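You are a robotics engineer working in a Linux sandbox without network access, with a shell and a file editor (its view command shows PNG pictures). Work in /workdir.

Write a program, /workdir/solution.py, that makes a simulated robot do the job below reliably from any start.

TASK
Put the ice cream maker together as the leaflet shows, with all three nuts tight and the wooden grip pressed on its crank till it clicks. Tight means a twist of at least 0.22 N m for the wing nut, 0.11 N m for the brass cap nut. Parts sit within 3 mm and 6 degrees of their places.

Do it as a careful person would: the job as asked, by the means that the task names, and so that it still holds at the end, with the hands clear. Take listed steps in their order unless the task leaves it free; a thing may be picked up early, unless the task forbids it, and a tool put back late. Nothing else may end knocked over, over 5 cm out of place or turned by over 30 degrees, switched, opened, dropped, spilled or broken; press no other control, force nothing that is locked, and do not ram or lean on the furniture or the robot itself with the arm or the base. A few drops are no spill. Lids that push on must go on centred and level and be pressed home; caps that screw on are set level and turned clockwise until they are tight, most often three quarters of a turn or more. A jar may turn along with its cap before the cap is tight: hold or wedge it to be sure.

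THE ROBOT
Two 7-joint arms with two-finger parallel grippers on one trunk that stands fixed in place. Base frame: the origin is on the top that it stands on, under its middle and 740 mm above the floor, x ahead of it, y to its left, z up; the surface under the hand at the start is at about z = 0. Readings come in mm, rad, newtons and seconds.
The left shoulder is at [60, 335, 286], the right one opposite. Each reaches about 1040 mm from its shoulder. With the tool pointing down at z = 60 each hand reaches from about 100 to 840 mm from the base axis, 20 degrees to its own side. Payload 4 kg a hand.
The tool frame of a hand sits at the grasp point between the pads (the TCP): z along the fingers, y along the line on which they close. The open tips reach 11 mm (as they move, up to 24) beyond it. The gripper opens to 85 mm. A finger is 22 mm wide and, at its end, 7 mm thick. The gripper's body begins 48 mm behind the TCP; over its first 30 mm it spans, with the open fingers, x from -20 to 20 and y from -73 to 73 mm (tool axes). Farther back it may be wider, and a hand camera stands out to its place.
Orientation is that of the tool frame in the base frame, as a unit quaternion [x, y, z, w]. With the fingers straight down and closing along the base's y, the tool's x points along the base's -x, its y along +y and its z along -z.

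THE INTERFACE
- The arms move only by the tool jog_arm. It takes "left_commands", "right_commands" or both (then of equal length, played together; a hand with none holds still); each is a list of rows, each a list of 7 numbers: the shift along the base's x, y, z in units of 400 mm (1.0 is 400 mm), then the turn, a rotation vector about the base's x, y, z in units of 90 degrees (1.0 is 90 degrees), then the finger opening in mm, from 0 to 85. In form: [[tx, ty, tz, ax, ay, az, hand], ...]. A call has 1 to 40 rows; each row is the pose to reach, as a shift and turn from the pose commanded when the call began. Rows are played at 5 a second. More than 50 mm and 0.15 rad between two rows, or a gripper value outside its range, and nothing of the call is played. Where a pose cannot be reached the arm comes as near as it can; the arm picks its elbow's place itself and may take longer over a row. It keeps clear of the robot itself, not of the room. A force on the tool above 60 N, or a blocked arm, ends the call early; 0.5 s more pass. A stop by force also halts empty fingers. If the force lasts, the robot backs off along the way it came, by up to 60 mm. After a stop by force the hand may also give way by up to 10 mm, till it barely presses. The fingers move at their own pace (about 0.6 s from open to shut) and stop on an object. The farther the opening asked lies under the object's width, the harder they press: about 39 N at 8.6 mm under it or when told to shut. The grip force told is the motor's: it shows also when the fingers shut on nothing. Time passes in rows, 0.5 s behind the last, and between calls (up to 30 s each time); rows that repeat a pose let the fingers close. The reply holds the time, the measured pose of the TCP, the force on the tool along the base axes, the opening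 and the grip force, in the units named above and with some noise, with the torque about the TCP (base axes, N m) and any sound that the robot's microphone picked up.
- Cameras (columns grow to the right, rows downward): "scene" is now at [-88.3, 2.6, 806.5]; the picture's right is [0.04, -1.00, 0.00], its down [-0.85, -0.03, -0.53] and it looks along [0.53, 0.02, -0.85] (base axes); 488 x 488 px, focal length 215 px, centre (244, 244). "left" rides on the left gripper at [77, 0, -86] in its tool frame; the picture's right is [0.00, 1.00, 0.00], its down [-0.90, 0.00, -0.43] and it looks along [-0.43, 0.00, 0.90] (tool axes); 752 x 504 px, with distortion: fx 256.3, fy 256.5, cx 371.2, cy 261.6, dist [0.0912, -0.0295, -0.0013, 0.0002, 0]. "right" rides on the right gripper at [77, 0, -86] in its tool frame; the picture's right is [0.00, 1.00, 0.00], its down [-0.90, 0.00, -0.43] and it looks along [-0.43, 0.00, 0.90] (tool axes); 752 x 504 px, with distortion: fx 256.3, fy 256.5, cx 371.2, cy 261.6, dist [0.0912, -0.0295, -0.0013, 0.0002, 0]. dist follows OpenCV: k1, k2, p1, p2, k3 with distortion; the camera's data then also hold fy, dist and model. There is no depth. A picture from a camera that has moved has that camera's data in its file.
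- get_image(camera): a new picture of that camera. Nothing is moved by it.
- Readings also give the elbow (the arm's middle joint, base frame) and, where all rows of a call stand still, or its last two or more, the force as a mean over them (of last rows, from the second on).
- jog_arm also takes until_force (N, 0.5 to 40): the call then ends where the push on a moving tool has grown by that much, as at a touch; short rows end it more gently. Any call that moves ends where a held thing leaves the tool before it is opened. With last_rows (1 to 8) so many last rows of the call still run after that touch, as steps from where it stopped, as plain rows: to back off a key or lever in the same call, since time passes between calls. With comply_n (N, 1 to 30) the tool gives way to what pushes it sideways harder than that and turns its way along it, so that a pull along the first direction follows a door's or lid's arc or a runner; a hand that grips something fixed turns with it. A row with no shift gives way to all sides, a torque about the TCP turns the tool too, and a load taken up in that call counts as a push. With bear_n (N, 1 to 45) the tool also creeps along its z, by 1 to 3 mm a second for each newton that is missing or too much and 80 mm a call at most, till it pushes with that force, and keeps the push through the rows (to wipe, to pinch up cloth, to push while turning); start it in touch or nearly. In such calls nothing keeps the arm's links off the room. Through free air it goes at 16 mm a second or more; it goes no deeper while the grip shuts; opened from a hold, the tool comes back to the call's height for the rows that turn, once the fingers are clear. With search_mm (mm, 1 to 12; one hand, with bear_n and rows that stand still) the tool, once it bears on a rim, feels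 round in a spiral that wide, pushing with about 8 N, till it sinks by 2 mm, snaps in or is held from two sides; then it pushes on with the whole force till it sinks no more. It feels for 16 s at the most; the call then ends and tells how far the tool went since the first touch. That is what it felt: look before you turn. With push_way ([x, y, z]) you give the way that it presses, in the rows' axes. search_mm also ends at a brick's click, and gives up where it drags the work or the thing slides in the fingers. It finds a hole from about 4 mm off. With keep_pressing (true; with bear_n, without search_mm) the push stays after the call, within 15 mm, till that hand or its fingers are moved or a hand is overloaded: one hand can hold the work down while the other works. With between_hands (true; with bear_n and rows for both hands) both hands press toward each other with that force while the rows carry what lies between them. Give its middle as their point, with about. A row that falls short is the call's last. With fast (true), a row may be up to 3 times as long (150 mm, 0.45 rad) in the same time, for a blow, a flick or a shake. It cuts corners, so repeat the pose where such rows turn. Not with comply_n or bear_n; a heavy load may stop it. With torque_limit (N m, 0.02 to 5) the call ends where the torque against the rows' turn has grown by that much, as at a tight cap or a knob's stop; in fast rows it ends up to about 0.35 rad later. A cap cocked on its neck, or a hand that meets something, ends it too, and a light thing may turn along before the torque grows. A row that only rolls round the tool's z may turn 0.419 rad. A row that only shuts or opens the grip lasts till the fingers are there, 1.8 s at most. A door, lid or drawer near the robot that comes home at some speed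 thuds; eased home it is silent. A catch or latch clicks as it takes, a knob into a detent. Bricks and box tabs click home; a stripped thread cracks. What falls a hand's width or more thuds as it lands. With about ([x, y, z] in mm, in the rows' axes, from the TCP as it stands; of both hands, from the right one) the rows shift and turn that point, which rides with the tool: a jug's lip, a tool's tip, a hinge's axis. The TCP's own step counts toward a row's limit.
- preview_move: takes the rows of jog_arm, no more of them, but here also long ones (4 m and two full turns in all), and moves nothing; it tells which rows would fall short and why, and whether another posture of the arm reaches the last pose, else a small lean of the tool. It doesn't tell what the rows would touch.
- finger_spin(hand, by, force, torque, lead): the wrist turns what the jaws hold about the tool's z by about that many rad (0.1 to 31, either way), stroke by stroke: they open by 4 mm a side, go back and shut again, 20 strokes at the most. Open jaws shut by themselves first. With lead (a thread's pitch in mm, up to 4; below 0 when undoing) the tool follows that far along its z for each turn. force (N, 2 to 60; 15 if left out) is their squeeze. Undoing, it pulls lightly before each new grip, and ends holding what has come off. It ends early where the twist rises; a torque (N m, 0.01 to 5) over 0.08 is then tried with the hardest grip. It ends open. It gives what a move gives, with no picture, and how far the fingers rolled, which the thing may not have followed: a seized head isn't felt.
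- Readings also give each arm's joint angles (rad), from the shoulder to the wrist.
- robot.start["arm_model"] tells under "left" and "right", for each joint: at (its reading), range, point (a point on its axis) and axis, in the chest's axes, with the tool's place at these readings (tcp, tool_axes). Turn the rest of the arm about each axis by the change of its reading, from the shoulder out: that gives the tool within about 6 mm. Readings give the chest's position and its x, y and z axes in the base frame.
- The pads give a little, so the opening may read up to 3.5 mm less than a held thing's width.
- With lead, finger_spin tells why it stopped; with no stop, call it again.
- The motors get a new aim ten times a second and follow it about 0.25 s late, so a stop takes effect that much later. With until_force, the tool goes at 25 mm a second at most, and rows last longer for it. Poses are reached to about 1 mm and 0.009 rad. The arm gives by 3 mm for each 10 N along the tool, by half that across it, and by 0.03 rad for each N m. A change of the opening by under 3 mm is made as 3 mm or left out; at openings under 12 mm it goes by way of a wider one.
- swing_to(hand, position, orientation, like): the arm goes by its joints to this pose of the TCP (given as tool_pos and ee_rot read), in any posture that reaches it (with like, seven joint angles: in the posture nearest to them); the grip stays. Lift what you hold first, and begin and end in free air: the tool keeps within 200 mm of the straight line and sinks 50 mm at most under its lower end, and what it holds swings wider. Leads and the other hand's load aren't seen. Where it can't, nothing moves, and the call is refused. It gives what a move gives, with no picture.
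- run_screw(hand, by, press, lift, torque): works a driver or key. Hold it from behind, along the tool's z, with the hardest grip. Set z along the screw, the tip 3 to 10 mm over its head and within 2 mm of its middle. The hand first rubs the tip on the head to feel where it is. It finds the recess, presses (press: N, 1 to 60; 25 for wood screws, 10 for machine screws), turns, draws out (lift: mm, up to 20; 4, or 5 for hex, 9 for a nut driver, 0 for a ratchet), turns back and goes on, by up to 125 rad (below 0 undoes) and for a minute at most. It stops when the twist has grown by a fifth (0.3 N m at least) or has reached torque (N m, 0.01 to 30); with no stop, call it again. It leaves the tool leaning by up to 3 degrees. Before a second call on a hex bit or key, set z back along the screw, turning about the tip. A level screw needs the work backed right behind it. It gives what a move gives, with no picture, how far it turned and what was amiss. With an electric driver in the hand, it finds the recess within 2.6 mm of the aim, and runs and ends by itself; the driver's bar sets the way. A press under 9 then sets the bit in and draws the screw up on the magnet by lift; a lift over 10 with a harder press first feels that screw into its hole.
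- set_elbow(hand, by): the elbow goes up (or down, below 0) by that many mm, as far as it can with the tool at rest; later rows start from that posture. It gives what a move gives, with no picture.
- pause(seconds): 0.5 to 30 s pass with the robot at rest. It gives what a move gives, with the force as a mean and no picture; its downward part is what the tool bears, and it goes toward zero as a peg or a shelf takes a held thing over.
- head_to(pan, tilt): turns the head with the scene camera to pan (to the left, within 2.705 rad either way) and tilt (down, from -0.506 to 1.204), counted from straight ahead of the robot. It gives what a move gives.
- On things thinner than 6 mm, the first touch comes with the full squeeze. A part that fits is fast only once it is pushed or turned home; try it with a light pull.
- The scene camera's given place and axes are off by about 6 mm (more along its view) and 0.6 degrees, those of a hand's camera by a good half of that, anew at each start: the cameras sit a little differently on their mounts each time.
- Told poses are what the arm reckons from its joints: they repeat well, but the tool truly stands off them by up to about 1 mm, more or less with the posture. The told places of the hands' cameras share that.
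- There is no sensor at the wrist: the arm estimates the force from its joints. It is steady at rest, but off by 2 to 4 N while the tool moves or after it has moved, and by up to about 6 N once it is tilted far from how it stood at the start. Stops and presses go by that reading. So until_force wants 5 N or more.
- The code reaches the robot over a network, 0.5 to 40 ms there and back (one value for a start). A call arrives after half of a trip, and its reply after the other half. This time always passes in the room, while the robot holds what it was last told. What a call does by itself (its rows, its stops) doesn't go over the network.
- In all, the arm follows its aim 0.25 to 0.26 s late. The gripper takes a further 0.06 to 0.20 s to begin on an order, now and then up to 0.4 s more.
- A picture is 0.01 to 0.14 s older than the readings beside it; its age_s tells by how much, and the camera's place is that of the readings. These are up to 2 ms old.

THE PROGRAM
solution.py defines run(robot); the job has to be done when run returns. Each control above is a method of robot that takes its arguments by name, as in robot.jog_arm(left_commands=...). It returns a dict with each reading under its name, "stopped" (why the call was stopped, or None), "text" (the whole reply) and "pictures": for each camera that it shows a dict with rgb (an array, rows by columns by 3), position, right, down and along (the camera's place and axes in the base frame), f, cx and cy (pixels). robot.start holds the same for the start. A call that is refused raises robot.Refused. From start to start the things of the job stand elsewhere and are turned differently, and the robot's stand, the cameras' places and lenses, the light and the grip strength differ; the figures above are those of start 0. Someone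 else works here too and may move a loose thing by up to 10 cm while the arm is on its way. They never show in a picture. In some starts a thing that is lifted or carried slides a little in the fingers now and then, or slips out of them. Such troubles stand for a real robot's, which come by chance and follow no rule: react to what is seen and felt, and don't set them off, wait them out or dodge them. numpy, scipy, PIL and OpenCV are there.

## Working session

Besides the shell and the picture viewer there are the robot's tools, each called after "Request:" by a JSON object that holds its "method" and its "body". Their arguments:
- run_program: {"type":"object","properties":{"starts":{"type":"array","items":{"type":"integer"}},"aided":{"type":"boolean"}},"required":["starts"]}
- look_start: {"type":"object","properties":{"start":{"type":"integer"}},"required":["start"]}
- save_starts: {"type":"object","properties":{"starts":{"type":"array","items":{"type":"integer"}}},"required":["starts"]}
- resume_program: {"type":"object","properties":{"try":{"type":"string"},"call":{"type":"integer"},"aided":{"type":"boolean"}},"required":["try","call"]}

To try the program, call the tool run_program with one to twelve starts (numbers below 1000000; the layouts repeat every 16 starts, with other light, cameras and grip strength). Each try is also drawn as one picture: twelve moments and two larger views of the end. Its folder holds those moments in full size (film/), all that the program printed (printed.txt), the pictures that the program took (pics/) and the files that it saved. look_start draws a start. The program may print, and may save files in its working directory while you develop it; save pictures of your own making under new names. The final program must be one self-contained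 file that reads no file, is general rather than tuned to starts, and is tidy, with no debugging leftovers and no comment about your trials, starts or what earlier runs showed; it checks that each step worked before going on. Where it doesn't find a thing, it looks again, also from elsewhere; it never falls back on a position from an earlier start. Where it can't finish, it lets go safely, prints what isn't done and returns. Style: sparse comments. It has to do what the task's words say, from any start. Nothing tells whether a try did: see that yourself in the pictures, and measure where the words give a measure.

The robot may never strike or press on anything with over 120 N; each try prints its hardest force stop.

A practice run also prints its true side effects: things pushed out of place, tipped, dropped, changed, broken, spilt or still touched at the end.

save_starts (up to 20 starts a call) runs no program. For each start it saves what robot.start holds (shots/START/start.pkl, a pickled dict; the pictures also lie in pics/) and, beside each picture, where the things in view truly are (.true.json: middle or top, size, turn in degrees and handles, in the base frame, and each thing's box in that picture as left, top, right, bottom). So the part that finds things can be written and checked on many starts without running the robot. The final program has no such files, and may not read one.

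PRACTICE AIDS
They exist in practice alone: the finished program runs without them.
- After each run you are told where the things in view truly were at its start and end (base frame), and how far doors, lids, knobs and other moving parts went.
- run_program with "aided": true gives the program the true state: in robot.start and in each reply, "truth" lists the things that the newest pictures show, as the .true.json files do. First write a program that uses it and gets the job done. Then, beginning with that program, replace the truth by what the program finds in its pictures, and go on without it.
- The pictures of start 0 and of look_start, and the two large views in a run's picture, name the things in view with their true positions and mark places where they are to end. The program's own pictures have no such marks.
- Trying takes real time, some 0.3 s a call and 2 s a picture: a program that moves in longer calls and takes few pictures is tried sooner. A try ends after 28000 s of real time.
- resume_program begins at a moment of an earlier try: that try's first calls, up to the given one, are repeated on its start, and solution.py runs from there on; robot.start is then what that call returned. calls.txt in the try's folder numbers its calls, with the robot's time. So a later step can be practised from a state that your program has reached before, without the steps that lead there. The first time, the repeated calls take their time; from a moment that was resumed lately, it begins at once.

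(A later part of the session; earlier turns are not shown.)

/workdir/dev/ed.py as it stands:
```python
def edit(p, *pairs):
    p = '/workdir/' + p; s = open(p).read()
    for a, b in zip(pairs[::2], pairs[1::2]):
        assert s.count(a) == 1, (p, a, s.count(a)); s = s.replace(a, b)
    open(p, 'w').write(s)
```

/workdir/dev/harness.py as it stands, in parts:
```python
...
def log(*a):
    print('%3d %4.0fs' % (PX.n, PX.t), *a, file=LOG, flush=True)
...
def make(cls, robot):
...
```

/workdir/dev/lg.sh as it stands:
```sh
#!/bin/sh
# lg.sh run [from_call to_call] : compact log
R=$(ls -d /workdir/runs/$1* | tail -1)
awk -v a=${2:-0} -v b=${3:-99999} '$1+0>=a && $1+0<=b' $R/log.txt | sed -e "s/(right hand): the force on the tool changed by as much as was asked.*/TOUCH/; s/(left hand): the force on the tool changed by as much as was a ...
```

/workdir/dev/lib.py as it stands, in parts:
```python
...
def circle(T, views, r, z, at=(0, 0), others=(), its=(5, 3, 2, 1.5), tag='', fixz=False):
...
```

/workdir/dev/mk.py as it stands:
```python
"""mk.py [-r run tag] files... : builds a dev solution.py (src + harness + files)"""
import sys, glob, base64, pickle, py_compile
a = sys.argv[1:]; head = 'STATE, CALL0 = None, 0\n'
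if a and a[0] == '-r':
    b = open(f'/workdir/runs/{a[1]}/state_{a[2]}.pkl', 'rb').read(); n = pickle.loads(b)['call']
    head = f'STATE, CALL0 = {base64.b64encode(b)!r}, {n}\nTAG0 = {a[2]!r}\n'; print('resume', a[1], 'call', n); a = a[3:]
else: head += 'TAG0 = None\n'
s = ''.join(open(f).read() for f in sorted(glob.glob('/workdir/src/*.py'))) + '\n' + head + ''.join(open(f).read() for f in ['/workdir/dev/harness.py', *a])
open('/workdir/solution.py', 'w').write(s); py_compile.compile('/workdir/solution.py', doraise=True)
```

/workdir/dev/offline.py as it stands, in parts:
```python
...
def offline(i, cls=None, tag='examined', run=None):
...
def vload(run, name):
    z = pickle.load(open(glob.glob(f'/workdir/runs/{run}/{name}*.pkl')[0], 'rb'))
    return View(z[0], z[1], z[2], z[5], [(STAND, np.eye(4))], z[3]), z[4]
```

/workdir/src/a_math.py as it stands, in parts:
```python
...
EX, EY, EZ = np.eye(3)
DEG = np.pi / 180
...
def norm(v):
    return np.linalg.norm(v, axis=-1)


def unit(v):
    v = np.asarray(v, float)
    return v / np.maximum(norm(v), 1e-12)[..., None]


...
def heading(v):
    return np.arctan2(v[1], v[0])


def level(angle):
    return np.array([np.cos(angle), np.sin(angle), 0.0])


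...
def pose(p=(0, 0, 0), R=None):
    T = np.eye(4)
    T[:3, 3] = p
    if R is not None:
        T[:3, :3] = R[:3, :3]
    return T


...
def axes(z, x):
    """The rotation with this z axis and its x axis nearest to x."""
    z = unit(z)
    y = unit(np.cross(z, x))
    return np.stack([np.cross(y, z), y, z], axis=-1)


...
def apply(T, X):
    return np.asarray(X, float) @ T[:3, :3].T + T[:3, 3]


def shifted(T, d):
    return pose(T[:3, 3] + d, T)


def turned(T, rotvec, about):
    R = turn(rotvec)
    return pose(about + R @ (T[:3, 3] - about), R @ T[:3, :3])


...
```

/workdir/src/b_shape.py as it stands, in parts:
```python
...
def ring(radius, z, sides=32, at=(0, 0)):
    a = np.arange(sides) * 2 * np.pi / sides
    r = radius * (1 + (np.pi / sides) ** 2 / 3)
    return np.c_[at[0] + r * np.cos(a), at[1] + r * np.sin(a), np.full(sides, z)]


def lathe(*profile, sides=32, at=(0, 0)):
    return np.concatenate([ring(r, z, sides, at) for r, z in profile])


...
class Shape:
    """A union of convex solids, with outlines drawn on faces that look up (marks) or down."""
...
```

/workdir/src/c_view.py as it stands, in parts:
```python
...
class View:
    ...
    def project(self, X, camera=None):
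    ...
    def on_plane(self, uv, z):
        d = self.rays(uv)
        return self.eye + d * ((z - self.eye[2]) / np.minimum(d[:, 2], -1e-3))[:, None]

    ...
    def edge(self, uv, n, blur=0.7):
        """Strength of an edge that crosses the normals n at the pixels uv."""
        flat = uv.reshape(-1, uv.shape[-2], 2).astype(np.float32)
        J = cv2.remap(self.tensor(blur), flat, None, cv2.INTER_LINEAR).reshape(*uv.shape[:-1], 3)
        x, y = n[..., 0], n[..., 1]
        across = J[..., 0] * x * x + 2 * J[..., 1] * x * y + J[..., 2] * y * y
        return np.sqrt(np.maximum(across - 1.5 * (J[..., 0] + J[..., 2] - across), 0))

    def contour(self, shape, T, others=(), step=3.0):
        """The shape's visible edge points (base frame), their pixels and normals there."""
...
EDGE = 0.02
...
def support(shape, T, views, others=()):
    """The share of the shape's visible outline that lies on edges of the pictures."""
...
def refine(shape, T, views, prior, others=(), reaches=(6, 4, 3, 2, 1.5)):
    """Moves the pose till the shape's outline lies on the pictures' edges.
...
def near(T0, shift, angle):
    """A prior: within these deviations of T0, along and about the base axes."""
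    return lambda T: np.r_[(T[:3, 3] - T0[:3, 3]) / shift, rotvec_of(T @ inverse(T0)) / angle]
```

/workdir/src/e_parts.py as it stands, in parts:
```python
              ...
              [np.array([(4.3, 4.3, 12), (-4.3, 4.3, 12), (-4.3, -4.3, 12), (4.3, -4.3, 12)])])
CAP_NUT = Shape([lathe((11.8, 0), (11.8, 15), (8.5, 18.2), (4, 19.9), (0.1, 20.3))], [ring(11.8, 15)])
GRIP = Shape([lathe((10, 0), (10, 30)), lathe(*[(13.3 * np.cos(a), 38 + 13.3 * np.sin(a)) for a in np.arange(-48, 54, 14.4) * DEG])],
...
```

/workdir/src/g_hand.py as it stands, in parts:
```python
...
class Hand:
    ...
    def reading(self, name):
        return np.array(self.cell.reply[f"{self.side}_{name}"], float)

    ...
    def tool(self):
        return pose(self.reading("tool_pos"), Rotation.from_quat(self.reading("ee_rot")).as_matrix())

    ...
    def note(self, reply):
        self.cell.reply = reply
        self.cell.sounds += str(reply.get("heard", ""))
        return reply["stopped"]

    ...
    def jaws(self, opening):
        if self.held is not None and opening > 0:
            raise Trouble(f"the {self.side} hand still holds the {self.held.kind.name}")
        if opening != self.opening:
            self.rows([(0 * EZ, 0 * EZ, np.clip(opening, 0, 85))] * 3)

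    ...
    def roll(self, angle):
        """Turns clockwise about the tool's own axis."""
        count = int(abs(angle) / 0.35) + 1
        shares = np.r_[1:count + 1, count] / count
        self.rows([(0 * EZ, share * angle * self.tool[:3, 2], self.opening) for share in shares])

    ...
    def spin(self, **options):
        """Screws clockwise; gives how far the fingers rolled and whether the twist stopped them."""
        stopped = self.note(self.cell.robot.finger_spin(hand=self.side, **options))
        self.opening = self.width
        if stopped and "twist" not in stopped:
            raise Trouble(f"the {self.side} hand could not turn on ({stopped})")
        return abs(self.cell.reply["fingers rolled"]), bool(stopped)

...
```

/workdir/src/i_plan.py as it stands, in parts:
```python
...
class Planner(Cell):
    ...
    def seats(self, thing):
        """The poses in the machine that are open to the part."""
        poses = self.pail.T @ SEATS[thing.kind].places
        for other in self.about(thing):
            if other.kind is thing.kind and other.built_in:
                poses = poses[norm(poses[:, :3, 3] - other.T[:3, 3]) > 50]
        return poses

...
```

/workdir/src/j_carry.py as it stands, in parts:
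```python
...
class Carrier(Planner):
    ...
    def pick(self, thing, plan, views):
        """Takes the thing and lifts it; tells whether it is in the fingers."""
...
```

```bash
cd /workdir && cat src/b_shape.py && sed -n '/^class View/,$p' src/c_view.py
```

```text
# ---------------------------------------------------------------- shapes

def ring(radius, z, sides=32, at=(0, 0)):
    a = np.arange(sides) * 2 * np.pi / sides
    r = radius * (1 + (np.pi / sides) ** 2 / 3)
    return np.c_[at[0] + r * np.cos(a), at[1] + r * np.sin(a), np.full(sides, z)]


def lathe(*profile, sides=32, at=(0, 0)):
    return np.concatenate([ring(r, z, sides, at) for r, z in profile])


def box(x0, x1, y0, y1, z0, z1):
    return grid([x0, x1], [y0, y1], [z0, z1]).astype(float)


class Shape:
    """A union of convex solids, with outlines drawn on faces that look up (marks) or down."""

    def __init__(self, solids, marks=(), undersides=()):
        self.solids = solids
        self.points = np.concatenate(solids)
        self.bounds = [(s.min(0), s.max(0)) for s in (self.points, *solids)]
        self.middle = sum(self.bounds[0]) / 2
        self.planes, edges = [], []
        for solid in solids:
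            hull = ConvexHull(solid)
            normals = hull.equations[:, :3]
            self.planes.append(np.unique(hull.equations.round(5), axis=0))
            for i, (corners, others) in enumerate(zip(hull.simplices, hull.neighbors)):
                for k, j in enumerate(others):
                    if j > i and normals[i] @ normals[j] < 0.9999:
                        a, b = solid[np.delete(corners, k)]
                        edges.append([a, b, normals[i], normals[j]])
        for loops, facing in ((marks, EZ), (undersides, -EZ)):
            for loop in loops:
                edges += [[a, b, facing, 0 * EZ] for a, b in zip(loop, np.roll(loop, 1, 0))]
        self.a, self.b, self.n1, self.n2 = np.array(edges).transpose(1, 0, 2)
        self.sharp = np.sum(self.n1 * self.n2, 1) < 0.6

    def skins(self):
        return [np.r_[solid, surface([solid], 40)] for solid in self.solids]

    def meets(self, X, radius):
        """Whether any of the balls about these points touches the shape."""
        def within(low, high):
            k = np.all((X + radius[:, None] > low) & (X - radius[:, None] < high), 1)
            return X[k], radius[k]

        X, radius = within(*self.bounds[0])
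        for planes, bounds in zip(self.planes, self.bounds[1:]) if len(X) else ():
            Y, r = within(*bounds)
            if np.any((Y @ planes[:, :3].T + planes[:, 3]).max(1) < r):
                return True
        return False

    def hides(self, X, eye, shrink=0.3):
        """Which of the points lie behind or within a solid, seen from eye."""
        hidden = np.zeros(len(X), bool)
        sight = unit(X - eye)
        for planes, (low, high) in zip(self.planes, self.bounds[1:]):
            to_middle = (low + high) / 2 - eye
            if not np.any(to_middle @ to_middle - (sight @ to_middle) ** 2 < norm(high - low) ** 2 / 4):
                continue
            here = X @ planes[:, :3].T + planes[:, 3] + shrink
            slope = (planes[:, :3] @ eye + planes[:, 3] + shrink) - here
            t = -here / np.where(np.abs(slope) < 1e-9, 1e-9, slope)
            enter = np.where(slope < 0, t, 0).max(1)
            leave = np.where(slope >= 0, t, 1).min(1)
            hidden |= np.maximum(enter, 0) < np.minimum(leave, 1)
        return hidden

    def outline(self, eye, step):
        """Points about step apart on the edges that show from eye, and their directions."""
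        sight = unit(eye - (self.a + self.b) / 2)
        f1, f2 = np.sum(sight * self.n1, 1), np.sum(sight * self.n2, 1)
        shown = np.flatnonzero((f1 * f2 < 0) | self.sharp & (np.maximum(f1, f2) > 0.1))
        along = self.b[shown] - self.a[shown]
        length = norm(np.cross(along, sight[shown]))
        ends = np.cumsum(length)
        if len(ends) == 0 or ends[-1] < step:
            return np.zeros((0, 3)), np.zeros((0, 3))
        s = np.arange(step / 2, ends[-1], step)
        k = np.searchsorted(ends, s)
        X = self.b[shown][k] - along[k] * ((ends[k] - s) / length[k])[:, None]
        free = ~self.hides(X, eye)
        return X[free], unit(along[k][free])


def surface(solids, spacing):
    """Points about spacing apart all over the solids' faces."""
    found = list(solids)
    for solid in solids:
        for corners in solid[ConvexHull(solid).simplices]:
            n = int(norm(corners - np.roll(corners, 1, 0)).max() / spacing * 1.5) + 1
            share = grid(*[np.linspace(0, 1, n + 1)] * 2)
            found.append(corners[0] + share[share.sum(1) < 1.001] @ (corners[1:] - corners[0]))
    found = np.concatenate(found)
    return found[np.unique(np.round(found / spacing), axis=0, return_index=True)[1]]


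def rod(a, b, radius):
    along = pose(a, axes(b - a, [0.3, 0.5, 0.8]))
    return apply(along, lathe((radius, -radius), (radius, norm(b - a) + radius), sides=8))


def tip_reach(width):
    """How far the finger tips stand out beyond the TCP at this opening."""
    return np.sqrt(57.15 ** 2 - (width / 2 - 4.9) ** 2) - 32.2


@functools.cache
def gripper_shape(width):
    y, z = width / 2, tip_reach(width)
    half = [box(-11, 11, y, y + 7.5, z - 38, z),
            box(-8, 8, y + 6, y + 14, z - 46, z - 14),
            np.r_[box(-19, 19, y, y + 13, z - 52, z - 39), box(-19, 19, 6, 20, -84, -74)],
            np.r_[box(-14, 14, y + 10, y + 32, z - 58, z - 43), box(-14, 14, 20, 30 + y, -92, -80)]]
    return Shape(half + [s * [1, -1, 1] for s in half]
                 + [box(-11, 11, -16, 16, -90, -48), box(-30, 30, -40, 40, -100, -58)])


WRIST = [box(60, 100, -15, 15, -124, -81), box(30, 70, -10, 10, -125, -100), box(-57, -30, -17, 17, -128, -90),
         box(0, 85, -45, 45, -170, -140), lathe((38, -75), (45, -170), sides=12)]


@functools.cache
def hand_balls(width):
    """Balls (x, y, z, radius) that cover the hand at this opening, with a margin."""
    solids = gripper_shape(width).solids
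    groups = ((solids[0:8:4], 5, 0.8), (solids[1:8:4], 7, 2.5), (solids[2:4] + solids[6:] + WRIST, 16, 7))
    balls = []
    for group, spacing, radius in groups:
        X = np.concatenate([surface(group, spacing), *group])
        balls.append(np.c_[X, np.full(len(X), radius)])
    return np.concatenate(balls)
class View:
    """A picture with its camera's pose; for a hand camera also the tool's pose and opening."""

    def __init__(self, picture, camera, tool=None, width=85.0, robot=(), tint=USUAL_TINT):
        self.picture, self.camera, self.tool, self.width = picture, camera, tool, width
        self.robot, self.tint = robot, tint
        self.eye = camera[:3, 3]
        self.rgb = picture["rgb"]
        self.size = np.array(self.rgb.shape[1::-1])
        self.f = np.array([picture["f"], picture.get("fy", picture["f"])])
        self.centre = np.array([picture["cx"], picture["cy"]]) - 0.5
        self.dist = np.array(picture.get("dist", np.zeros(5)), float)
        self.gripper = None if tool is None else gripper_shape(round(width))
        self.cache = {}

    def project(self, X, camera=None):
        camera = self.camera if camera is None else camera
        c = (X - camera[:3, 3]) @ camera[:3, :3]
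        depth = np.maximum(c[..., 2], 1e-3)
        x, y = np.clip(c[..., 0] / depth, -1.8, 1.8), np.clip(c[..., 1] / depth, -1.4, 1.4)
        k1, k2, p1, p2 = self.dist[:4]
        r = x * x + y * y
        g = 1 + k1 * r + k2 * np.minimum(r, 3.2) ** 2
        return self.centre + self.f * np.stack([x * g + 2 * p1 * x * y + p2 * (r + 2 * x * x),
                                                y * g + p1 * (r + 2 * y * y) + 2 * p2 * x * y], -1)

    def rays(self, uv):
        d = (np.asarray(uv, float).reshape(-1, 1, 2) - self.centre) / self.f
        d = cv2.undistortPointsIter(d, np.eye(3), self.dist, None, None, (3, 30, 1e-7))[:, 0]
        return unit(np.c_[d, np.ones(len(d))] @ self.camera[:3, :3].T)

    def on_plane(self, uv, z):
        d = self.rays(uv)
        return self.eye + d * ((z - self.eye[2]) / np.minimum(d[:, 2], -1e-3))[:, None]

    def inside(self, uv, border=4):
        return np.all((uv > border) & (uv < self.size - 1 - border), -1)

    def cover(self, things):
        """For each pixel, about how far away the nearest of these things is."""
        depth = np.full(self.rgb.shape[:2], np.inf, np.float32)
        patches = []
        for shape, T in things:
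            for skin in shape.skins:
                X = apply(T, skin)
                X = X[(X - self.eye) @ self.camera[:3, 2] > 0.3 * norm(X - self.eye)]
                if len(X) > 3:
                    patches.append((norm(X - self.eye).min(), cv2.convexHull(self.project(X).astype(np.int32))))
        for distance, hull in sorted(patches, key=lambda patch: -patch[0]):
            cv2.fillConvexPoly(depth, hull, float(distance))
        return cv2.erode(depth, np.ones((5, 5)))

    def robot_cover(self):
        return self.cover(self.robot)

    def before(self, X, depth):
        """Which points are in the picture and nearer than depth, and their pixels."""
        uv = self.project(X)
        free = self.inside(uv) & ((X - self.eye) @ self.camera[:3, 2] > 15)
        u, v = np.round(uv[free]).astype(int).T
        free[free] = norm(X[free] - self.eye) < depth[v, u]
        return free, uv

    def shows(self, X, others=()):
        """Which points are in the picture and not hidden by the robot or by other things."""
        free = self.before(X, self.robot_cover)[0]
        blockers = list(others) if self.tool is None else [(self.gripper, self.tool), *others]
        for shape, T in blockers:
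            into = inverse(T)
            free[free] = ~shape.hides(apply(into, X[free]), apply(into, self.eye), -0.4)
        return free

    def tones(self):
        """Logarithms of red over green, blue over green, and green."""
        c = np.log(cv2.GaussianBlur(self.rgb.astype(np.float32), (0, 0), 0.8) + 4)
        return np.dstack([c[..., 0] - c[..., 1], c[..., 2] - c[..., 1], c[..., 1]])

    def colour(self, name):
        """How well each pixel fits one of COLOURS."""
        if name not in self.cache:
            some = self.tones[::4, ::4]
            table = some[(norm(some[..., :2] - self.tint) < 0.03) & (some[..., 2] > 4.2), 2]
            light = np.median(table) if len(table) > 500 else 5.1
            tones = self.tones - np.float32([*self.tint, light])
            low, high = np.float32(COLOURS[name]).T
            beyond = np.maximum(np.maximum(low - tones, tones - high), 0) / np.float32([0.035, 0.035, 0.2])
            self.cache[name] = np.exp(-0.5 * np.sum(beyond ** 2, 2))
        return self.cache[name]

    def tensor(self, blur):
        """Products of the colour gradients, with changes of hue counted more than of light."""
        if blur not in self.cache:
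            c = cv2.GaussianBlur(self.rgb.astype(np.float32), (0, 0), blur)
            scale = np.hypot(blur, 1) / 8 / (cv2.GaussianBlur(c, (0, 0), 6) + 25)
            gx, gy = (cv2.Sobel(c, -1, i, 1 - i) * scale @ HUE_AND_LIGHT for i in (1, 0))
            self.cache[blur] = np.dstack([(a * b).sum(2) for a, b in ((gx, gx), (gx, gy), (gy, gy))])
        return self.cache[blur]

    def edge(self, uv, n, blur=0.7):
        """Strength of an edge that crosses the normals n at the pixels uv."""
        flat = uv.reshape(-1, uv.shape[-2], 2).astype(np.float32)
        J = cv2.remap(self.tensor(blur), flat, None, cv2.INTER_LINEAR).reshape(*uv.shape[:-1], 3)
        x, y = n[..., 0], n[..., 1]
        across = J[..., 0] * x * x + 2 * J[..., 1] * x * y + J[..., 2] * y * y
        return np.sqrt(np.maximum(across - 1.5 * (J[..., 0] + J[..., 2] - across), 0))

    def contour(self, shape, T, others=(), step=3.0):
        """The shape's visible edge points (base frame), their pixels and normals there."""
        eye = apply(inverse(T), self.eye)
        X, along = shape.outline(eye, step * norm(eye - shape.points.mean(0)) / self.f[0])
        X, along = apply(T, X), along @ T[:3, :3].T
        free = self.shows(X, others)
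        X, along = X[free], along[free]
        uv = self.project(X)
        return X, uv, unit(self.project(X + 0.1 * along) - uv)[:, ::-1] * [1, -1]


def table_tint(views):
    """The table's hue as one camera shows it: the one that has the boards' hue beside it."""
    X = grid(np.arange(100.0, 700, 6), np.arange(-350.0, 350, 6), [0])
    hues = np.concatenate([v.tones[tuple(v.project(X[v.shows(X)]).astype(int).T[::-1])][:, :2] for v in views])
    bins = np.arange(-0.7025, 0.7, 0.005)
    votes = np.histogram2d(*hues.T, [bins, bins])[0]
    boards = np.roll(cv2.GaussianBlur(votes, (0, 0), 7), (-44, 10), (0, 1))
    tints = grid(bins[1:], bins[1:]) - 0.0025
    votes = cv2.GaussianBlur(votes, (0, 0), 3) * np.sqrt(boards + 0.01)
    return tints[(votes.ravel() * np.exp(-(norm(tints - USUAL_TINT) / 0.3) ** 2)).argmax()]


def finger_mount(views):
    """Where a hand camera sits in the tool frame, from the outline of its open fingers."""
    ends = np.array(FINGER_EDGES)
    X = np.concatenate([np.linspace(e[:3], e[3:6], int(e[6])) for e in ends])
    along = np.repeat(unit(ends[:, 3:6] - ends[:, :3]), ends[:, 6].astype(int), 0)
    X, along = np.r_[X, X * [1, -1, 1]], np.r_[along, along * [-1, 1, -1]]
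    grey = np.mean([cv2.cvtColor(v.rgb, cv2.COLOR_RGB2GRAY) for v in views], 0, dtype=np.float32)

    def mount(x):
        return NOMINAL_MOUNT @ pose(x[:3], turn(x[3:6]))

    def pixels(x, points=X):
        return views[0].project(points, mount(x))

    x = np.zeros(7)
    n = unit(pixels(x, X + 0.1 * along) - pixels(x))[:, ::-1] * [1, -1]
    shifts = grid(*[np.arange(-10.0, 10.1)] * 3)
    uv = views[0].project(X - (shifts @ NOMINAL_MOUNT[:3, :3].T)[:, None], NOMINAL_MOUNT)
    soft = cv2.GaussianBlur(np.sqrt(grey), (0, 0), 1.5)
    contrast = np.clip(sample(soft, uv + 2.5 * n) - sample(soft, uv - 2.5 * n), -1, 2)
    x[:3] = shifts[contrast.sum(1).argmax()]
    grey = cv2.GaussianBlur(grey, (0, 0), 0.8)
    for reach in (6, 3, 2):
        uv, s = pixels(x), np.arange(-reach - 1, reach + 1.01, 0.25)
        line = uv[:, None] + s[:, None] * n[:, None]
        profile = sum(sample(grey, line + k * (n[:, ::-1] * [1, -1])[:, None]) for k in (-1, 0, 1)) / 3
        rise = profile[:, 8:] - profile[:, :-8]
        top = rise.max(1, keepdims=True)
        weight = np.exp((rise - top) / (0.08 * np.abs(top) + 1e-6))
        found = uv + n * (weight @ s[4:-4] / weight.sum(1))[:, None]
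        good = (top[:, 0] > np.maximum(12, rise[:, [0, -1]].max(1))) & views[0].inside(uv)

        def misses(y):
            across = (np.sum((pixels(y) - found) * n, 1) + y[6])[good]
            return np.r_[across / 0.3, y[:3] / 4, y[3:6] / 0.006, y[6] / 0.5]

        x = least_squares(misses, x, loss="cauchy", x_scale=[1, 1, 1, 0.01, 0.01, 0.01, 1]).x
    return mount(x)


# ---------------------------------------------------------------- fitting shapes to pictures

EDGE = 0.02


def moved_by(T, x):
    return pose(T[:3, 3] + x[:3], turn(x[3:6]) @ T[:3, :3])


def support(shape, T, views, others=()):
    """The share of the shape's visible outline that lies on edges of the pictures."""
    hits = []
    for view in views:
        X, uv, n = view.contour(shape, T, others)
        if len(X):
            line = uv[:, None] + np.array([-3.0, -0.7, 0, 0.7, 3])[:, None] * n[:, None]
            e = view.edge(line, n[:, None])
            peak = e[:, 1:4].max(1)
            hits.append(np.clip((peak - e[:, [0, 4]].min(1)) / EDGE, 0, 1))
    hits = np.concatenate(hits) if hits else []
    return float(np.sum(hits) / (len(hits) + 8))


def refine(shape, T, views, prior, others=(), reaches=(6, 4, 3, 2, 1.5)):
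    """Moves the pose till the shape's outline lies on the pictures' edges.

    prior(T) gives residuals, in standard deviations, for what else is known of the pose.
    """
    for reach in reaches:
        seen = []
        s = np.arange(-reach - 0.5, reach + 0.51, 0.5)
        for view in views:
            X, uv, n = view.contour(shape, T, others)
            if len(X) < 4:
                continue
            line = uv[:, None] + s[:, None] * n[:, None]
            side = (n[:, ::-1] * [1, -1])[:, None]
            e = sum(view.edge(line + k * side, n[:, None]) for k in (-1.2, 0, 1.2)) / 3
            before, mid, after = e[:, :-2], e[:, 1:-1], e[:, 2:]
            peaks = (mid >= before) & (mid > after) & (mid > 0.35 * EDGE)
            value = peaks * mid / (mid + 2 * EDGE) * np.exp(-(s[1:-1] / reach) ** 2)
            k = (np.arange(len(X)), value.argmax(1))
            bend = np.minimum(before[k] - 2 * mid[k] + after[k], -1e-9)
            offset = s[1:-1][k[1]] + 0.25 * np.clip((before[k] - after[k]) / bend, -1, 1)
            weight = peaks[k] * np.minimum(mid[k] / (1.5 * EDGE), 1)
            seen.append((view, apply(inverse(T), X), uv + offset[:, None] * n, n, weight))
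        if not seen:
            break
        weight = np.concatenate([item[4] for item in seen])

        def misses(x):
            U = moved_by(T, x)
            return np.concatenate([np.sum((v.project(apply(U, X)) - uv) * n, 1)
                                   for v, X, uv, n, _ in seen] + [prior(U)])

        for _ in range(3):
            r = misses(np.zeros(6))
            steps = np.diag([0.05] * 3 + [5e-4] * 3)
            J = np.stack([(misses(d) - r) / d.max() for d in steps], 1)
            w = np.ones(len(r))
            w[:len(weight)] = 0.5 * weight / (1 + (r[:len(weight)] / (0.3 * reach)) ** 2)
            H = J.T @ (J * w[:, None]) + np.diag([0.02] * 3 + [20.0] * 3)
            T = moved_by(T, -np.linalg.solve(H, J.T @ (w * r)))
    return T


def slide(shape, T, views, shifts, others=(), blur=1.5):
    """The best of these shifts of the pose, and how well the outline meets edges there."""
    total, count = np.zeros(len(shifts)), 8
    for view in views:
        X, uv, n = view.contour(shape, T, others, step=4.0)
        if len(X):
            e = view.edge(view.project(X + shifts[:, None]), n, blur)
            total += (e / (e + 1.5 * EDGE)).sum(1)
            count += len(X)
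    k = total.argmax()
    return total[k] / count, shifted(T, shifts[k])


def spread(radius, step, heights=(0.0,)):
    line = np.arange(-round(radius / step), round(radius / step) + 1) * step
    shifts = grid(line, line, heights)
    return shifts[norm(shifts[:, :2]) <= radius + 0.1]


def near(T0, shift, angle):
    """A prior: within these deviations of T0, along and about the base axes."""
    return lambda T: np.r_[(T[:3, 3] - T0[:3, 3]) / shift, rotvec_of(T @ inverse(T0)) / angle]
```

```bash
cd /workdir && cat dev/offline.py | head -50; ls runs/044_start25/*capnut*.jpg runs/044_start20/v79*capnut*.jpg runs/044_start31/*capnut*.jpg | tr '\n' ' '
```

```text
exec(open('/workdir/dev/lib.py').read())
TRUE = {'pail': 'ice cream pail', 'can': 'cream can', 'dasher': 'dasher', 'lid': 'can lid', 'frame': 'cross frame', 'crank': 'crank arm', 'cap nut': 'brass cap nut', 'grip': 'crank grip', 'wing nut': 'wing nut', 'board': 'ice cream parts board', 'leaflet': 'ice cream maker leaflet'}
class Fake:
    class Refused(Exception): pass
def rundir(i): return glob.glob(f'/workdir/runs/01[45]_start{16 + i % 16}')[0]
def offline(i, cls=None, tag='examined', run=None):
    state = pickle.load(open((run or rundir(i)) + f'/state_{tag}.pkl', 'rb'))
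    r = Fake(); r.start = {**pickle.load(open(f'/workdir/shots/{16 + i % 16}/start.pkl', 'rb')), **state['start']}
    job = (cls or Cell)(r); job.table, job.calibrated = state['table'], True
    for t, x in zip(job.things, state['things']): t.T, t.built_in = x
    for h, x in zip(job.hands, state['hands']):
        h.told_mount, h.mount, h.tint = x[:3]; T = h.arm.forward(h.home[None])[0][0]
        job.reply.update({h.side + '_tool_pos': T[:3, 3], h.side + '_ee_rot': Rotation.from_matrix(T[:3, :3]).as_quat(), h.side + '_joint angles': h.home})
    return job
def run_views(c, run, upto=None):
    """views of the survey, from the run's pictures"""
    out = []; scene = None
    for f in sorted(glob.glob(run + '/pics/*.png')):
        side = f[:-4].split('_')[-1]
        if f.split('/')[-1].startswith('000'): continue
        p = json.load(open(f[:-3] + 'json')); p['rgb'] = cv2.imread(f)[..., ::-1].copy()
        if side == 'scene':
            scene = View(p, told_camera(p), robot=[(STAND, np.eye(4))] + [h.as_obstacle() for h in c.hands]); scene.tint = table_tint([scene]); break
        out.append(c.hands[side == 'right'].view_of(p))
    return out, scene
def vload(run, name):
    z = pickle.load(open(glob.glob(f'/workdir/runs/{run}/{name}*.pkl')[0], 'rb'))
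    return View(z[0], z[1], z[2], z[5], [(STAND, np.eye(4))], z[3]), z[4]
runs/044_start20/v794_capnut.jpg runs/044_start25/v561_capnut.jpg runs/044_start25/v566_capnut.jpg runs/044_start25/v582_hold_capnut.jpg runs/044_start25/v588_hold_capnut.jpg runs/044_start25/v597_loc_capnut.jpg runs/044_start25/v602_loc_capnut.jpg runs/044_start25/v639_loc_capnut.jpg runs/044_start31/v634_capnut.jpg runs/044_start31/v639_capnut.jpg runs/044_start31/v651_hold_capnut.jpg runs/044_start31/v657_hold_capnut.jpg runs/044_start31/v667_loc_capnut.jpg runs/044_start31/v671_loc_capnut.jpg runs/044_start31/v707_loc_capnut.jpg 
```

```bash
cd /workdir && cat > /tmp/crop.py <<'E'
exec(open('/workdir/dev/offline.py').read())
def crop(v, T, shape, half=None, size=330, over=()):
    c = v.project(apply(T, shape.middle)); half = half or v.f[0]*norm(shape.points-shape.middle).max()/norm(apply(T, shape.middle)-v.eye)*1.35
    s = size/2/half; M = np.array([[s,0,size/2-s*c[0]],[0,s,size/2-s*c[1]]]); im = cv2.warpAffine(v.rgb[...,::-1], M, (size,size), flags=cv2.INTER_CUBIC)
    for k,(sh,U) in enumerate(over):
        for u in v.contour(sh,U,step=max(0.7,8/s))[1] @ M[:,:2].T + M[:,2]: cv2.circle(im, tuple((u*16).astype(int).tolist()), 16, [(255,255,0),(255,0,255)][k%2], -1, cv2.LINE_AA, 4)
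    return im
def sheet(ims, cols=4, f='/tmp/m.png'):
    ims = ims + [ims[0]*0]*(-len(ims)%cols); cv2.imwrite(f, np.vstack([np.hstack(ims[i:i+cols]) for i in range(0,len(ims),cols)]))
CAPS = [('044_start20','v842'),('044_start20','v846'),('044_start20','v859'),('044_start20','v869'),('044_start25','v561'),('044_start25','v566'),('044_start25','v582'),('044_start25','v602'),('044_start31','v634'),('044_start31','v639'),('044_start31','v651'),('044_start31','v707')]
E
cat > /tmp/a.py <<'E'
exec(open('/tmp/crop.py').read())
ims=[]
for r,n in CAPS:
    v,Ts = vload(r,n); ims.append(crop(v,Ts[0],CAP_NUT,size=280))
sheet(ims)
E
python3 /tmp/a.py; cp /tmp/crop.py dev/crop.py
```

```text
(no output)
```

View /tmp/m.png

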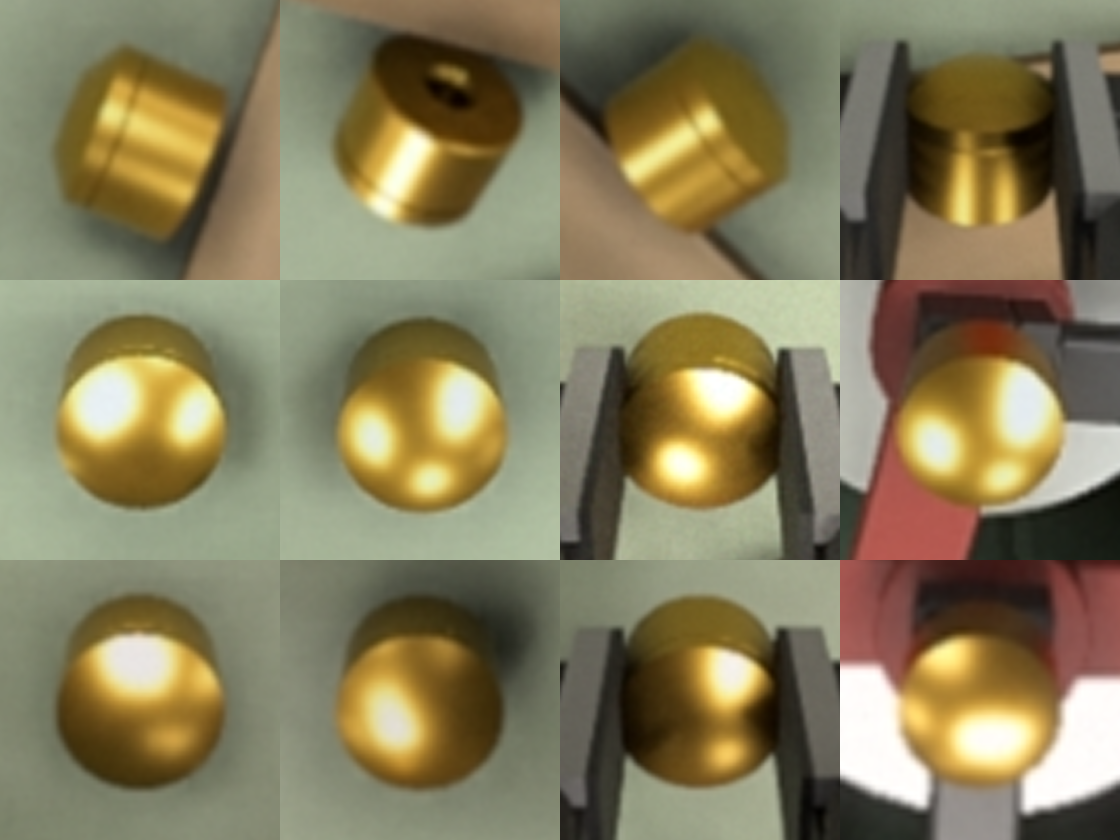

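```bash
cd /workdir
grep -c REFUSED runs/044_start25/log.txt runs/044_start31/log.txt runs/043_start16/log.txt runs/043_start19/log.txt; grep REFUSED runs/044_start25/log.txt | cut -c1-120; X='look|check_hold' W=170 sh dev/lg.sh 044_start25 596 645
cat > /tmp/a.py <<'E'
exec(open('/tmp/crop.py').read())
from scipy.optimize import minimize
data=[]
for r,n in CAPS:
    v,Ts = vload(r,n); data.append([v,Ts[0]])
def model(p):
    r,h1,r2,h2,top=p
    return Shape([lathe((r,0),(r,h1),(r2,h2),(r2*0.55,h2+0.66*(top-h2)),(0.1,top))],[],[ring(3.6,0,16)])
p=[11.9,14,11.5,17,20]; S=model(p)
# lying poses
for k in range(4):
    v,T=data[k]; m=apply(T,CAP_NUT.middle); best=(0,None)
    if k<3:
        m=v.on_plane(v.project(m),12)[0]
        starts=[shifted(pose(R=axes(level(a),EZ)),m-10*level(a)) for a in np.arange(24)*15*DEG]
    else:
        starts=[turned(T,a*v.tool[:3,1],m) for a in np.arange(24)*15*DEG]
    for U in starts:
        U=refine(S,U,[v],near(U,np.array([5,5,1.]),np.array([.1,.1,.2]))); s=support(S,U,[v]); best=max(best,(s,U),key=lambda x:x[0])
    data[k][1]=best[1]
def cost(p, keep=False):
    S=model(p); tot=0
    for d in data:
        v,T=d; T=refine(S,T,[v],near(T,np.array([3,3,0.3]),np.array([.02,.02,.1])),reaches=(2,1.5))
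        X,uv,n=v.contour(S,T,step=2); e=v.edge(uv[None],n[None])[0]; tot+=np.mean(e/(e+2*EDGE))
        if keep: d[1]=T
    return -tot/len(data)
print(cost(p,True))
res=minimize(cost,p,method='Nelder-Mead',options=dict(maxfev=120,initial_simplex=np.r_[[p],p+np.diag([.3,1,.4,.7,.6])])); print(res.x.round(2).tolist(),res.fun)
cost(res.x,True); S=model(res.x)
pickle.dump([T for _,T in data],open('/tmp/capT.pkl','wb'))
sheet([crop(v,T,S,size=280,over=[(S,T)]) for v,T in data]); print([round(support(S,T,[v]),2) for v,T in data])
E
python3 /tmp/a.py
```

```text
runs/044_start25/log.txt:0
runs/044_start31/log.txt:0
runs/043_start16/log.txt:3
runs/043_start19/log.txt:1
597 1538s locate cap nut -> True [385.5 -22.2 222. ] yaw 53.0 sup 0.90 like 0.73 
597 1538s bracing -> [3] left [15. 75.] 
602 1550s locate cap nut -> True [386.7 -22.9 222. ] yaw 53.0 sup 0.88 like 0.67 
604 1555s jog_arm r uf8 [386.6, -22.3, 249.5] F [0.0, -2.0, 2.6] Mz 0.08 w 46.4 
609 1570s locate crank -> True [382.8 -26.1 204. ] z[0.049 0.05 0.998] yaw 46.0 sup 0.72 like 0.50 
612 1570s YAWS before {'dasher': (-44.0, 0), 'crossframe': (-52.0, 0), 'crankarm': (47.0, 7), 'capnut': (-74.0, 0)}
612 1570s locate_crank -> True 
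615 1576s jog_arm l uf8 [437.6, 36.5, 233.6] F [1.0, -1.6, 0.1] Mz -0.37 w 30.4 
619 1631s finger_spin r  [385.3, -22.0, 248.8] F [-0.4, -3.6, 0.4] Mz -0.06 w 35.5 [ 1.1 0.4 0.5 1.6 -0.2 1.2 -1.2] {rolled: 12.566, 'strokes': 5}
621 1693s finger_spin r  [384.8, -22.0, 246.1] F [0.4, -1.6, 0.6] Mz 0.15 w 35.5 [ 1.1 0.4 0.5 1.6 -0.2 1.2 -1.2] {rolled: 12.566, 'strokes': 6}
623 1754s finger_spin r  [385.2, -22.0, 245.5] F [0.2, -1.1, -0.8] Mz -0.11 w 35.9 [ 1.1 0.4 0.5 1.6 -0.2 1.2 -1.2] {rolled: 12.566, 'strokes': 6}
625 1785s finger_spin r  [385.2, -22.0, 242.8] F [2.1, -1.6, -0.1] Mz -0.02 w 35.5 [ 1.1 0.4 0.5 1.6 -0.2 1.2 -0.7] TWIST {rolled: 2.391, 'strokes': 4}
627 1798s finger_spin r  [385.6, -22.5, 243.8] F [0.7, -0.7, -1.8] Mz -0.06 w 35.9 [ 1.1 0.4 0.5 1.6 -0.2 1.2 -0.8] TWIST {rolled: 0.035, 'strokes': 2}
630 1798s YAWS screwed {'dasher': (-54.0, 0), 'crossframe': (-52.0, 0), 'crankarm': (45.0, 0), 'capnut': (-178.0, 0)}
630 1798s screw cap nut -> None 
639 1812s locate cap nut -> True [385.3 -22.9 216. ] yaw -86.0 sup 0.88 like 0.64 
640 1812s TRUTH [('pail', 385.0, -23.0, 104.0, 129.0, 0), ('can', 385.0, -23.0, 89.0, -1.0, 0), ('dasher', 385.0, -22.0, 123.0, -60.0, 0), ('lid', 385.0, -22.0, 166.0, 68
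643 1812s YAWS after {'dasher': (-60.0, 0), 'crossframe': (-52.0, 0), 'crankarm': (40.0, 0), 'capnut': (178.0, 0)}
643 1812s STATE s8 call 643
643 1812s ===== 9 pressing the grip on
-0.7834926505189629
[11.85, 13.98, 11.49, 16.1, 20.75] -0.8318235862419469
[0.84, 0.85, 0.85, 0.86, 0.85, 0.85, 0.85, 0.83, 0.85, 0.85, 0.81, 0.8]
```

View /tmp/m.png

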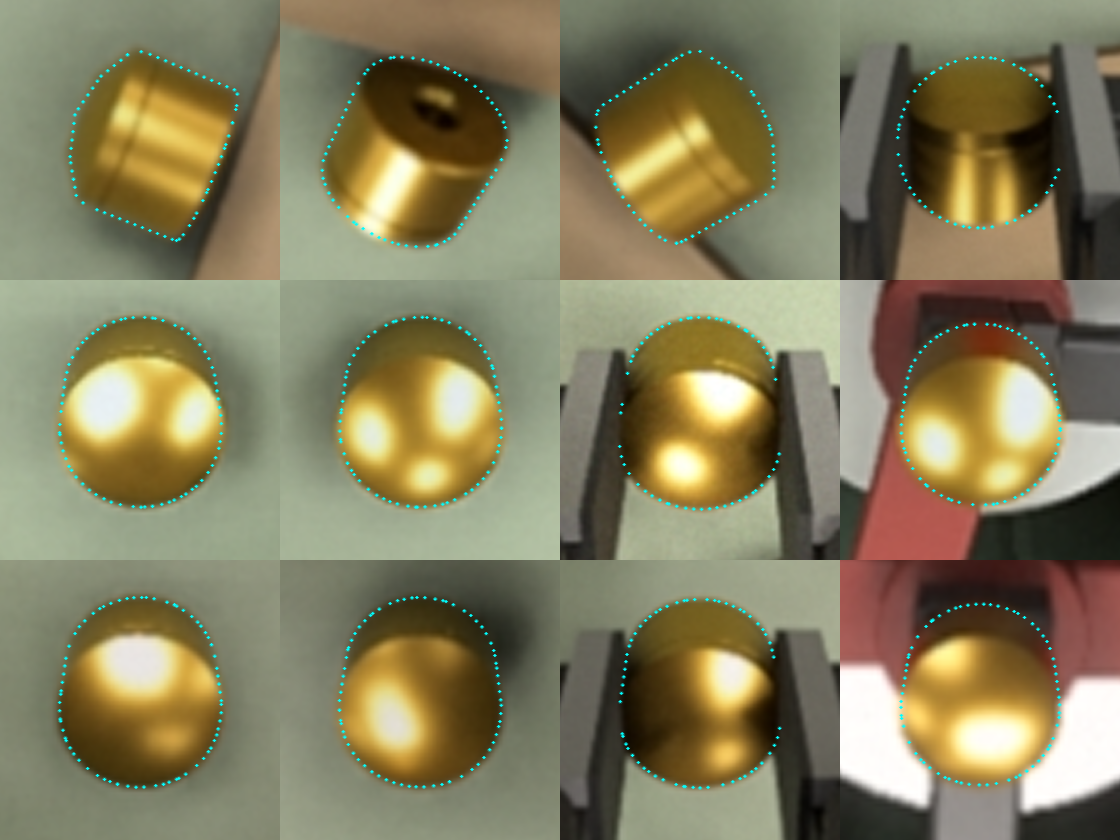

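```bash
cd /workdir && python3 - <<'E'
exec(open('dev/ed.py').read())
edit('src/e_parts.py', "CAP_NUT = Shape([lathe((11.8, 0), (11.8, 15), (8.5, 18.2), (4, 19.9), (0.1, 20.3))], [ring(11.8, 15)])",
 "CAP_NUT = Shape([lathe((11.85, 0), (11.85, 14), (11.5, 16.2), (6.3, 19.1), (0.1, 20.5))],\n                [ring(11.5, 16.2)], [ring(3.6, 0, 16)])")
E
cat > /tmp/x30.py <<'E'
def ys(tag):
    seen = {}
    for cam in ('scene', 'right'):
        for t in PX.get_image(camera=cam)['truth']: seen[t['name']] = t
    g = lambda n, k='yaw': seen[n][k] if n in seen else np.nan
    d, k, n = g('dasher'), g('crank arm'), g('brass cap nut')
    log('YS', tag, 'dasher', d, 'crank', k, 'tilt', g('crank arm', 'tilt'), 'cap', n, 'OFFSET', (k - d + 45) % 90 - 45, 'cap-dasher', (n - d + 180) % 360 - 180, 'hand %.0f' % (heading(C.hands[1].tool[:3, 0]) / DEG), 'pail', g('ice cream pail', 'centre'),
        'F', C.hands[0].reading('wrist_force'), C.hands[1].reading('wrist_force'), 'Mz', C.hands[1].reading('moment')[2], 'w', C.hands[0].width, C.hands[1].width)
def both(c, a, b):
    rows = lambda h, s: [[*map(float, s * k / 400), 0, 0, 0, float(h.opening)] for k in (0.5, 1, 1, 1)]
    c.hands[0].note(c.robot.jog_arm(left_commands=rows(c.hands[0], a), right_commands=rows(c.hands[1], b)))
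def run(robot):
    global C
    c = C = make(Job, robot); holder, hand = c.hands; holder.opening, hand.opening = 15, 35.5
    try:
        ys('start'); holder.jaws(0); hand.jaws(0); ys('gripped')
        out = unit((holder.tool[:3, 3] - hand.tool[:3, 3]) * [1, 1, 0]); out = level(46 * DEG)
        hand.roll(-9 * DEG); ys('rolled back')
        for k in range(2):
            both(c, 1.5 * out, -1.5 * out); ys('pulled')
        for k in range(8):
            hand.roll(20 * DEG); ys('turned')
        both(c, -3 * out, 3 * out); ys('eased')
        hand.jaws(36); holder.jaws(15); ys('open')
        hand.spin(by=2, force=15, torque=0.2, lead=1); ys('spun')
        hand.spin(by=2, force=15, torque=0.2, lead=1); ys('spun')
    except Exception: log(traceback.format_exc()[-900:])
E
cp /tmp/x30.py dev/x30.py; python3 dev/mk.py -r 044_start25 s7 /tmp/x30.py; sed -n 620,626p runs/044_start25/calls.txt | cut -c1-120
```

```text
resume 044_start25 call 555
620 1632.0 s jog_arm
621 1692.6 s finger_spin
622 1693.9 s jog_arm
623 1754.3 s finger_spin
624 1755.4 s jog_arm
625 1785.0 s finger_spin
626 1786.2 s jog_arm
```

```bash
cd /workdir && cat > dev/mem.sh <<'E'
#!/bin/sh
while true; do echo "$(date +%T) $(free -m | awk 'NR==2{print $3}') $(ps -eo rss,comm --sort=-rss | awk 'NR>1 && NR<9{printf "%d:%s ", $1/1024, $2}')"; sleep 5; done > /tmp/mem.log
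E
nohup setsid sh dev/mem.sh >/dev/null 2>&1 &
echo started
```

```text
started
```

Request:
{"method": "resume_program", "body": {"try": "044_start25", "call": 623, "aided": true}}

```text
start 25: the program ran to its end; ended at 1804 s after 52 calls; force stops 0; side effects: none; picture: runs/045_start25/film.png
truly, at the start (base frame, mm): ice cream pail middle [382.0, -28.0, 104.0], turned 135.0 degrees; cream can middle [187.0, 113.0, 79.0], turned 126.0 degrees; dasher middle [158.0, 283.0, 36.0], turned 122.0 degrees; can lid middle [536.0, -192.0, 21.0], turned -132.0 degrees; cross frame middle [722.0, -192.0, 29.0], turned -135.0 degrees; crank arm middle [655.0, -82.0, 26.0], turned -159.0 degrees; wing nut middle [577.0, 111.0, 8.0], turned 28.0 degrees; wing nut middle [794.0, -211.0, 8.0], turned -102.0 degrees; brass cap nut middle [559.0, 56.0, 10.0], turned -126.0 degrees; crank grip middle [798.0, -49.0, 17.0], turned 30.0 degrees; ice cream maker leaflet middle [437.0, -412.0, 133.0], turned 140.0 degrees; ice cream parts board middle [279.0, 251.0, 9.0], turned 135.0 degrees; ice cream parts board middle [661.0, -131.0, 9.0], turned 135.0 degrees
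truly, at the end (base frame, mm): ice cream pail middle [385.0, -23.0, 104.0], turned 129.0 degrees; cream can middle [385.0, -22.0, 89.0], turned -1.0 degrees; dasher middle [385.0, -22.0, 123.0], turned -54.0 degrees; can lid middle [385.0, -22.0, 166.0], turned 68.0 degrees; cross frame middle [385.0, -22.0, 192.0], turned -52.0 degrees; crank arm middle [408.0, 1.0, 222.0], turned 45.0 degrees; wing nut middle [453.0, -109.0, 205.0], turned 58.0 degrees; wing nut middle [316.0, 63.0, 205.0], turned -178.0 degrees; brass cap nut middle [385.0, -21.0, 226.0], turned -178.0 degrees; crank grip middle [798.0, -49.0, 17.0], turned 30.0 degrees; ice cream parts board middle [279.0, 251.0, 9.0], turned 135.0 degrees; ice cream parts board middle [661.0, -131.0, 9.0], turned 135.0 degrees; ice cream maker leaflet middle [437.0, -412.0, 133.0], turned 140.0 degrees
truly, parts that move: toaster browning dial turns from 0 (shut) to 250 (open) degrees: 100 at the start, 100 to 100 on the way, 100 at the end; toaster cancel button slides from 0 (shut) to 2 (open) mm: -0 at the start, -0 to -0 on the way, -0 at the end
```

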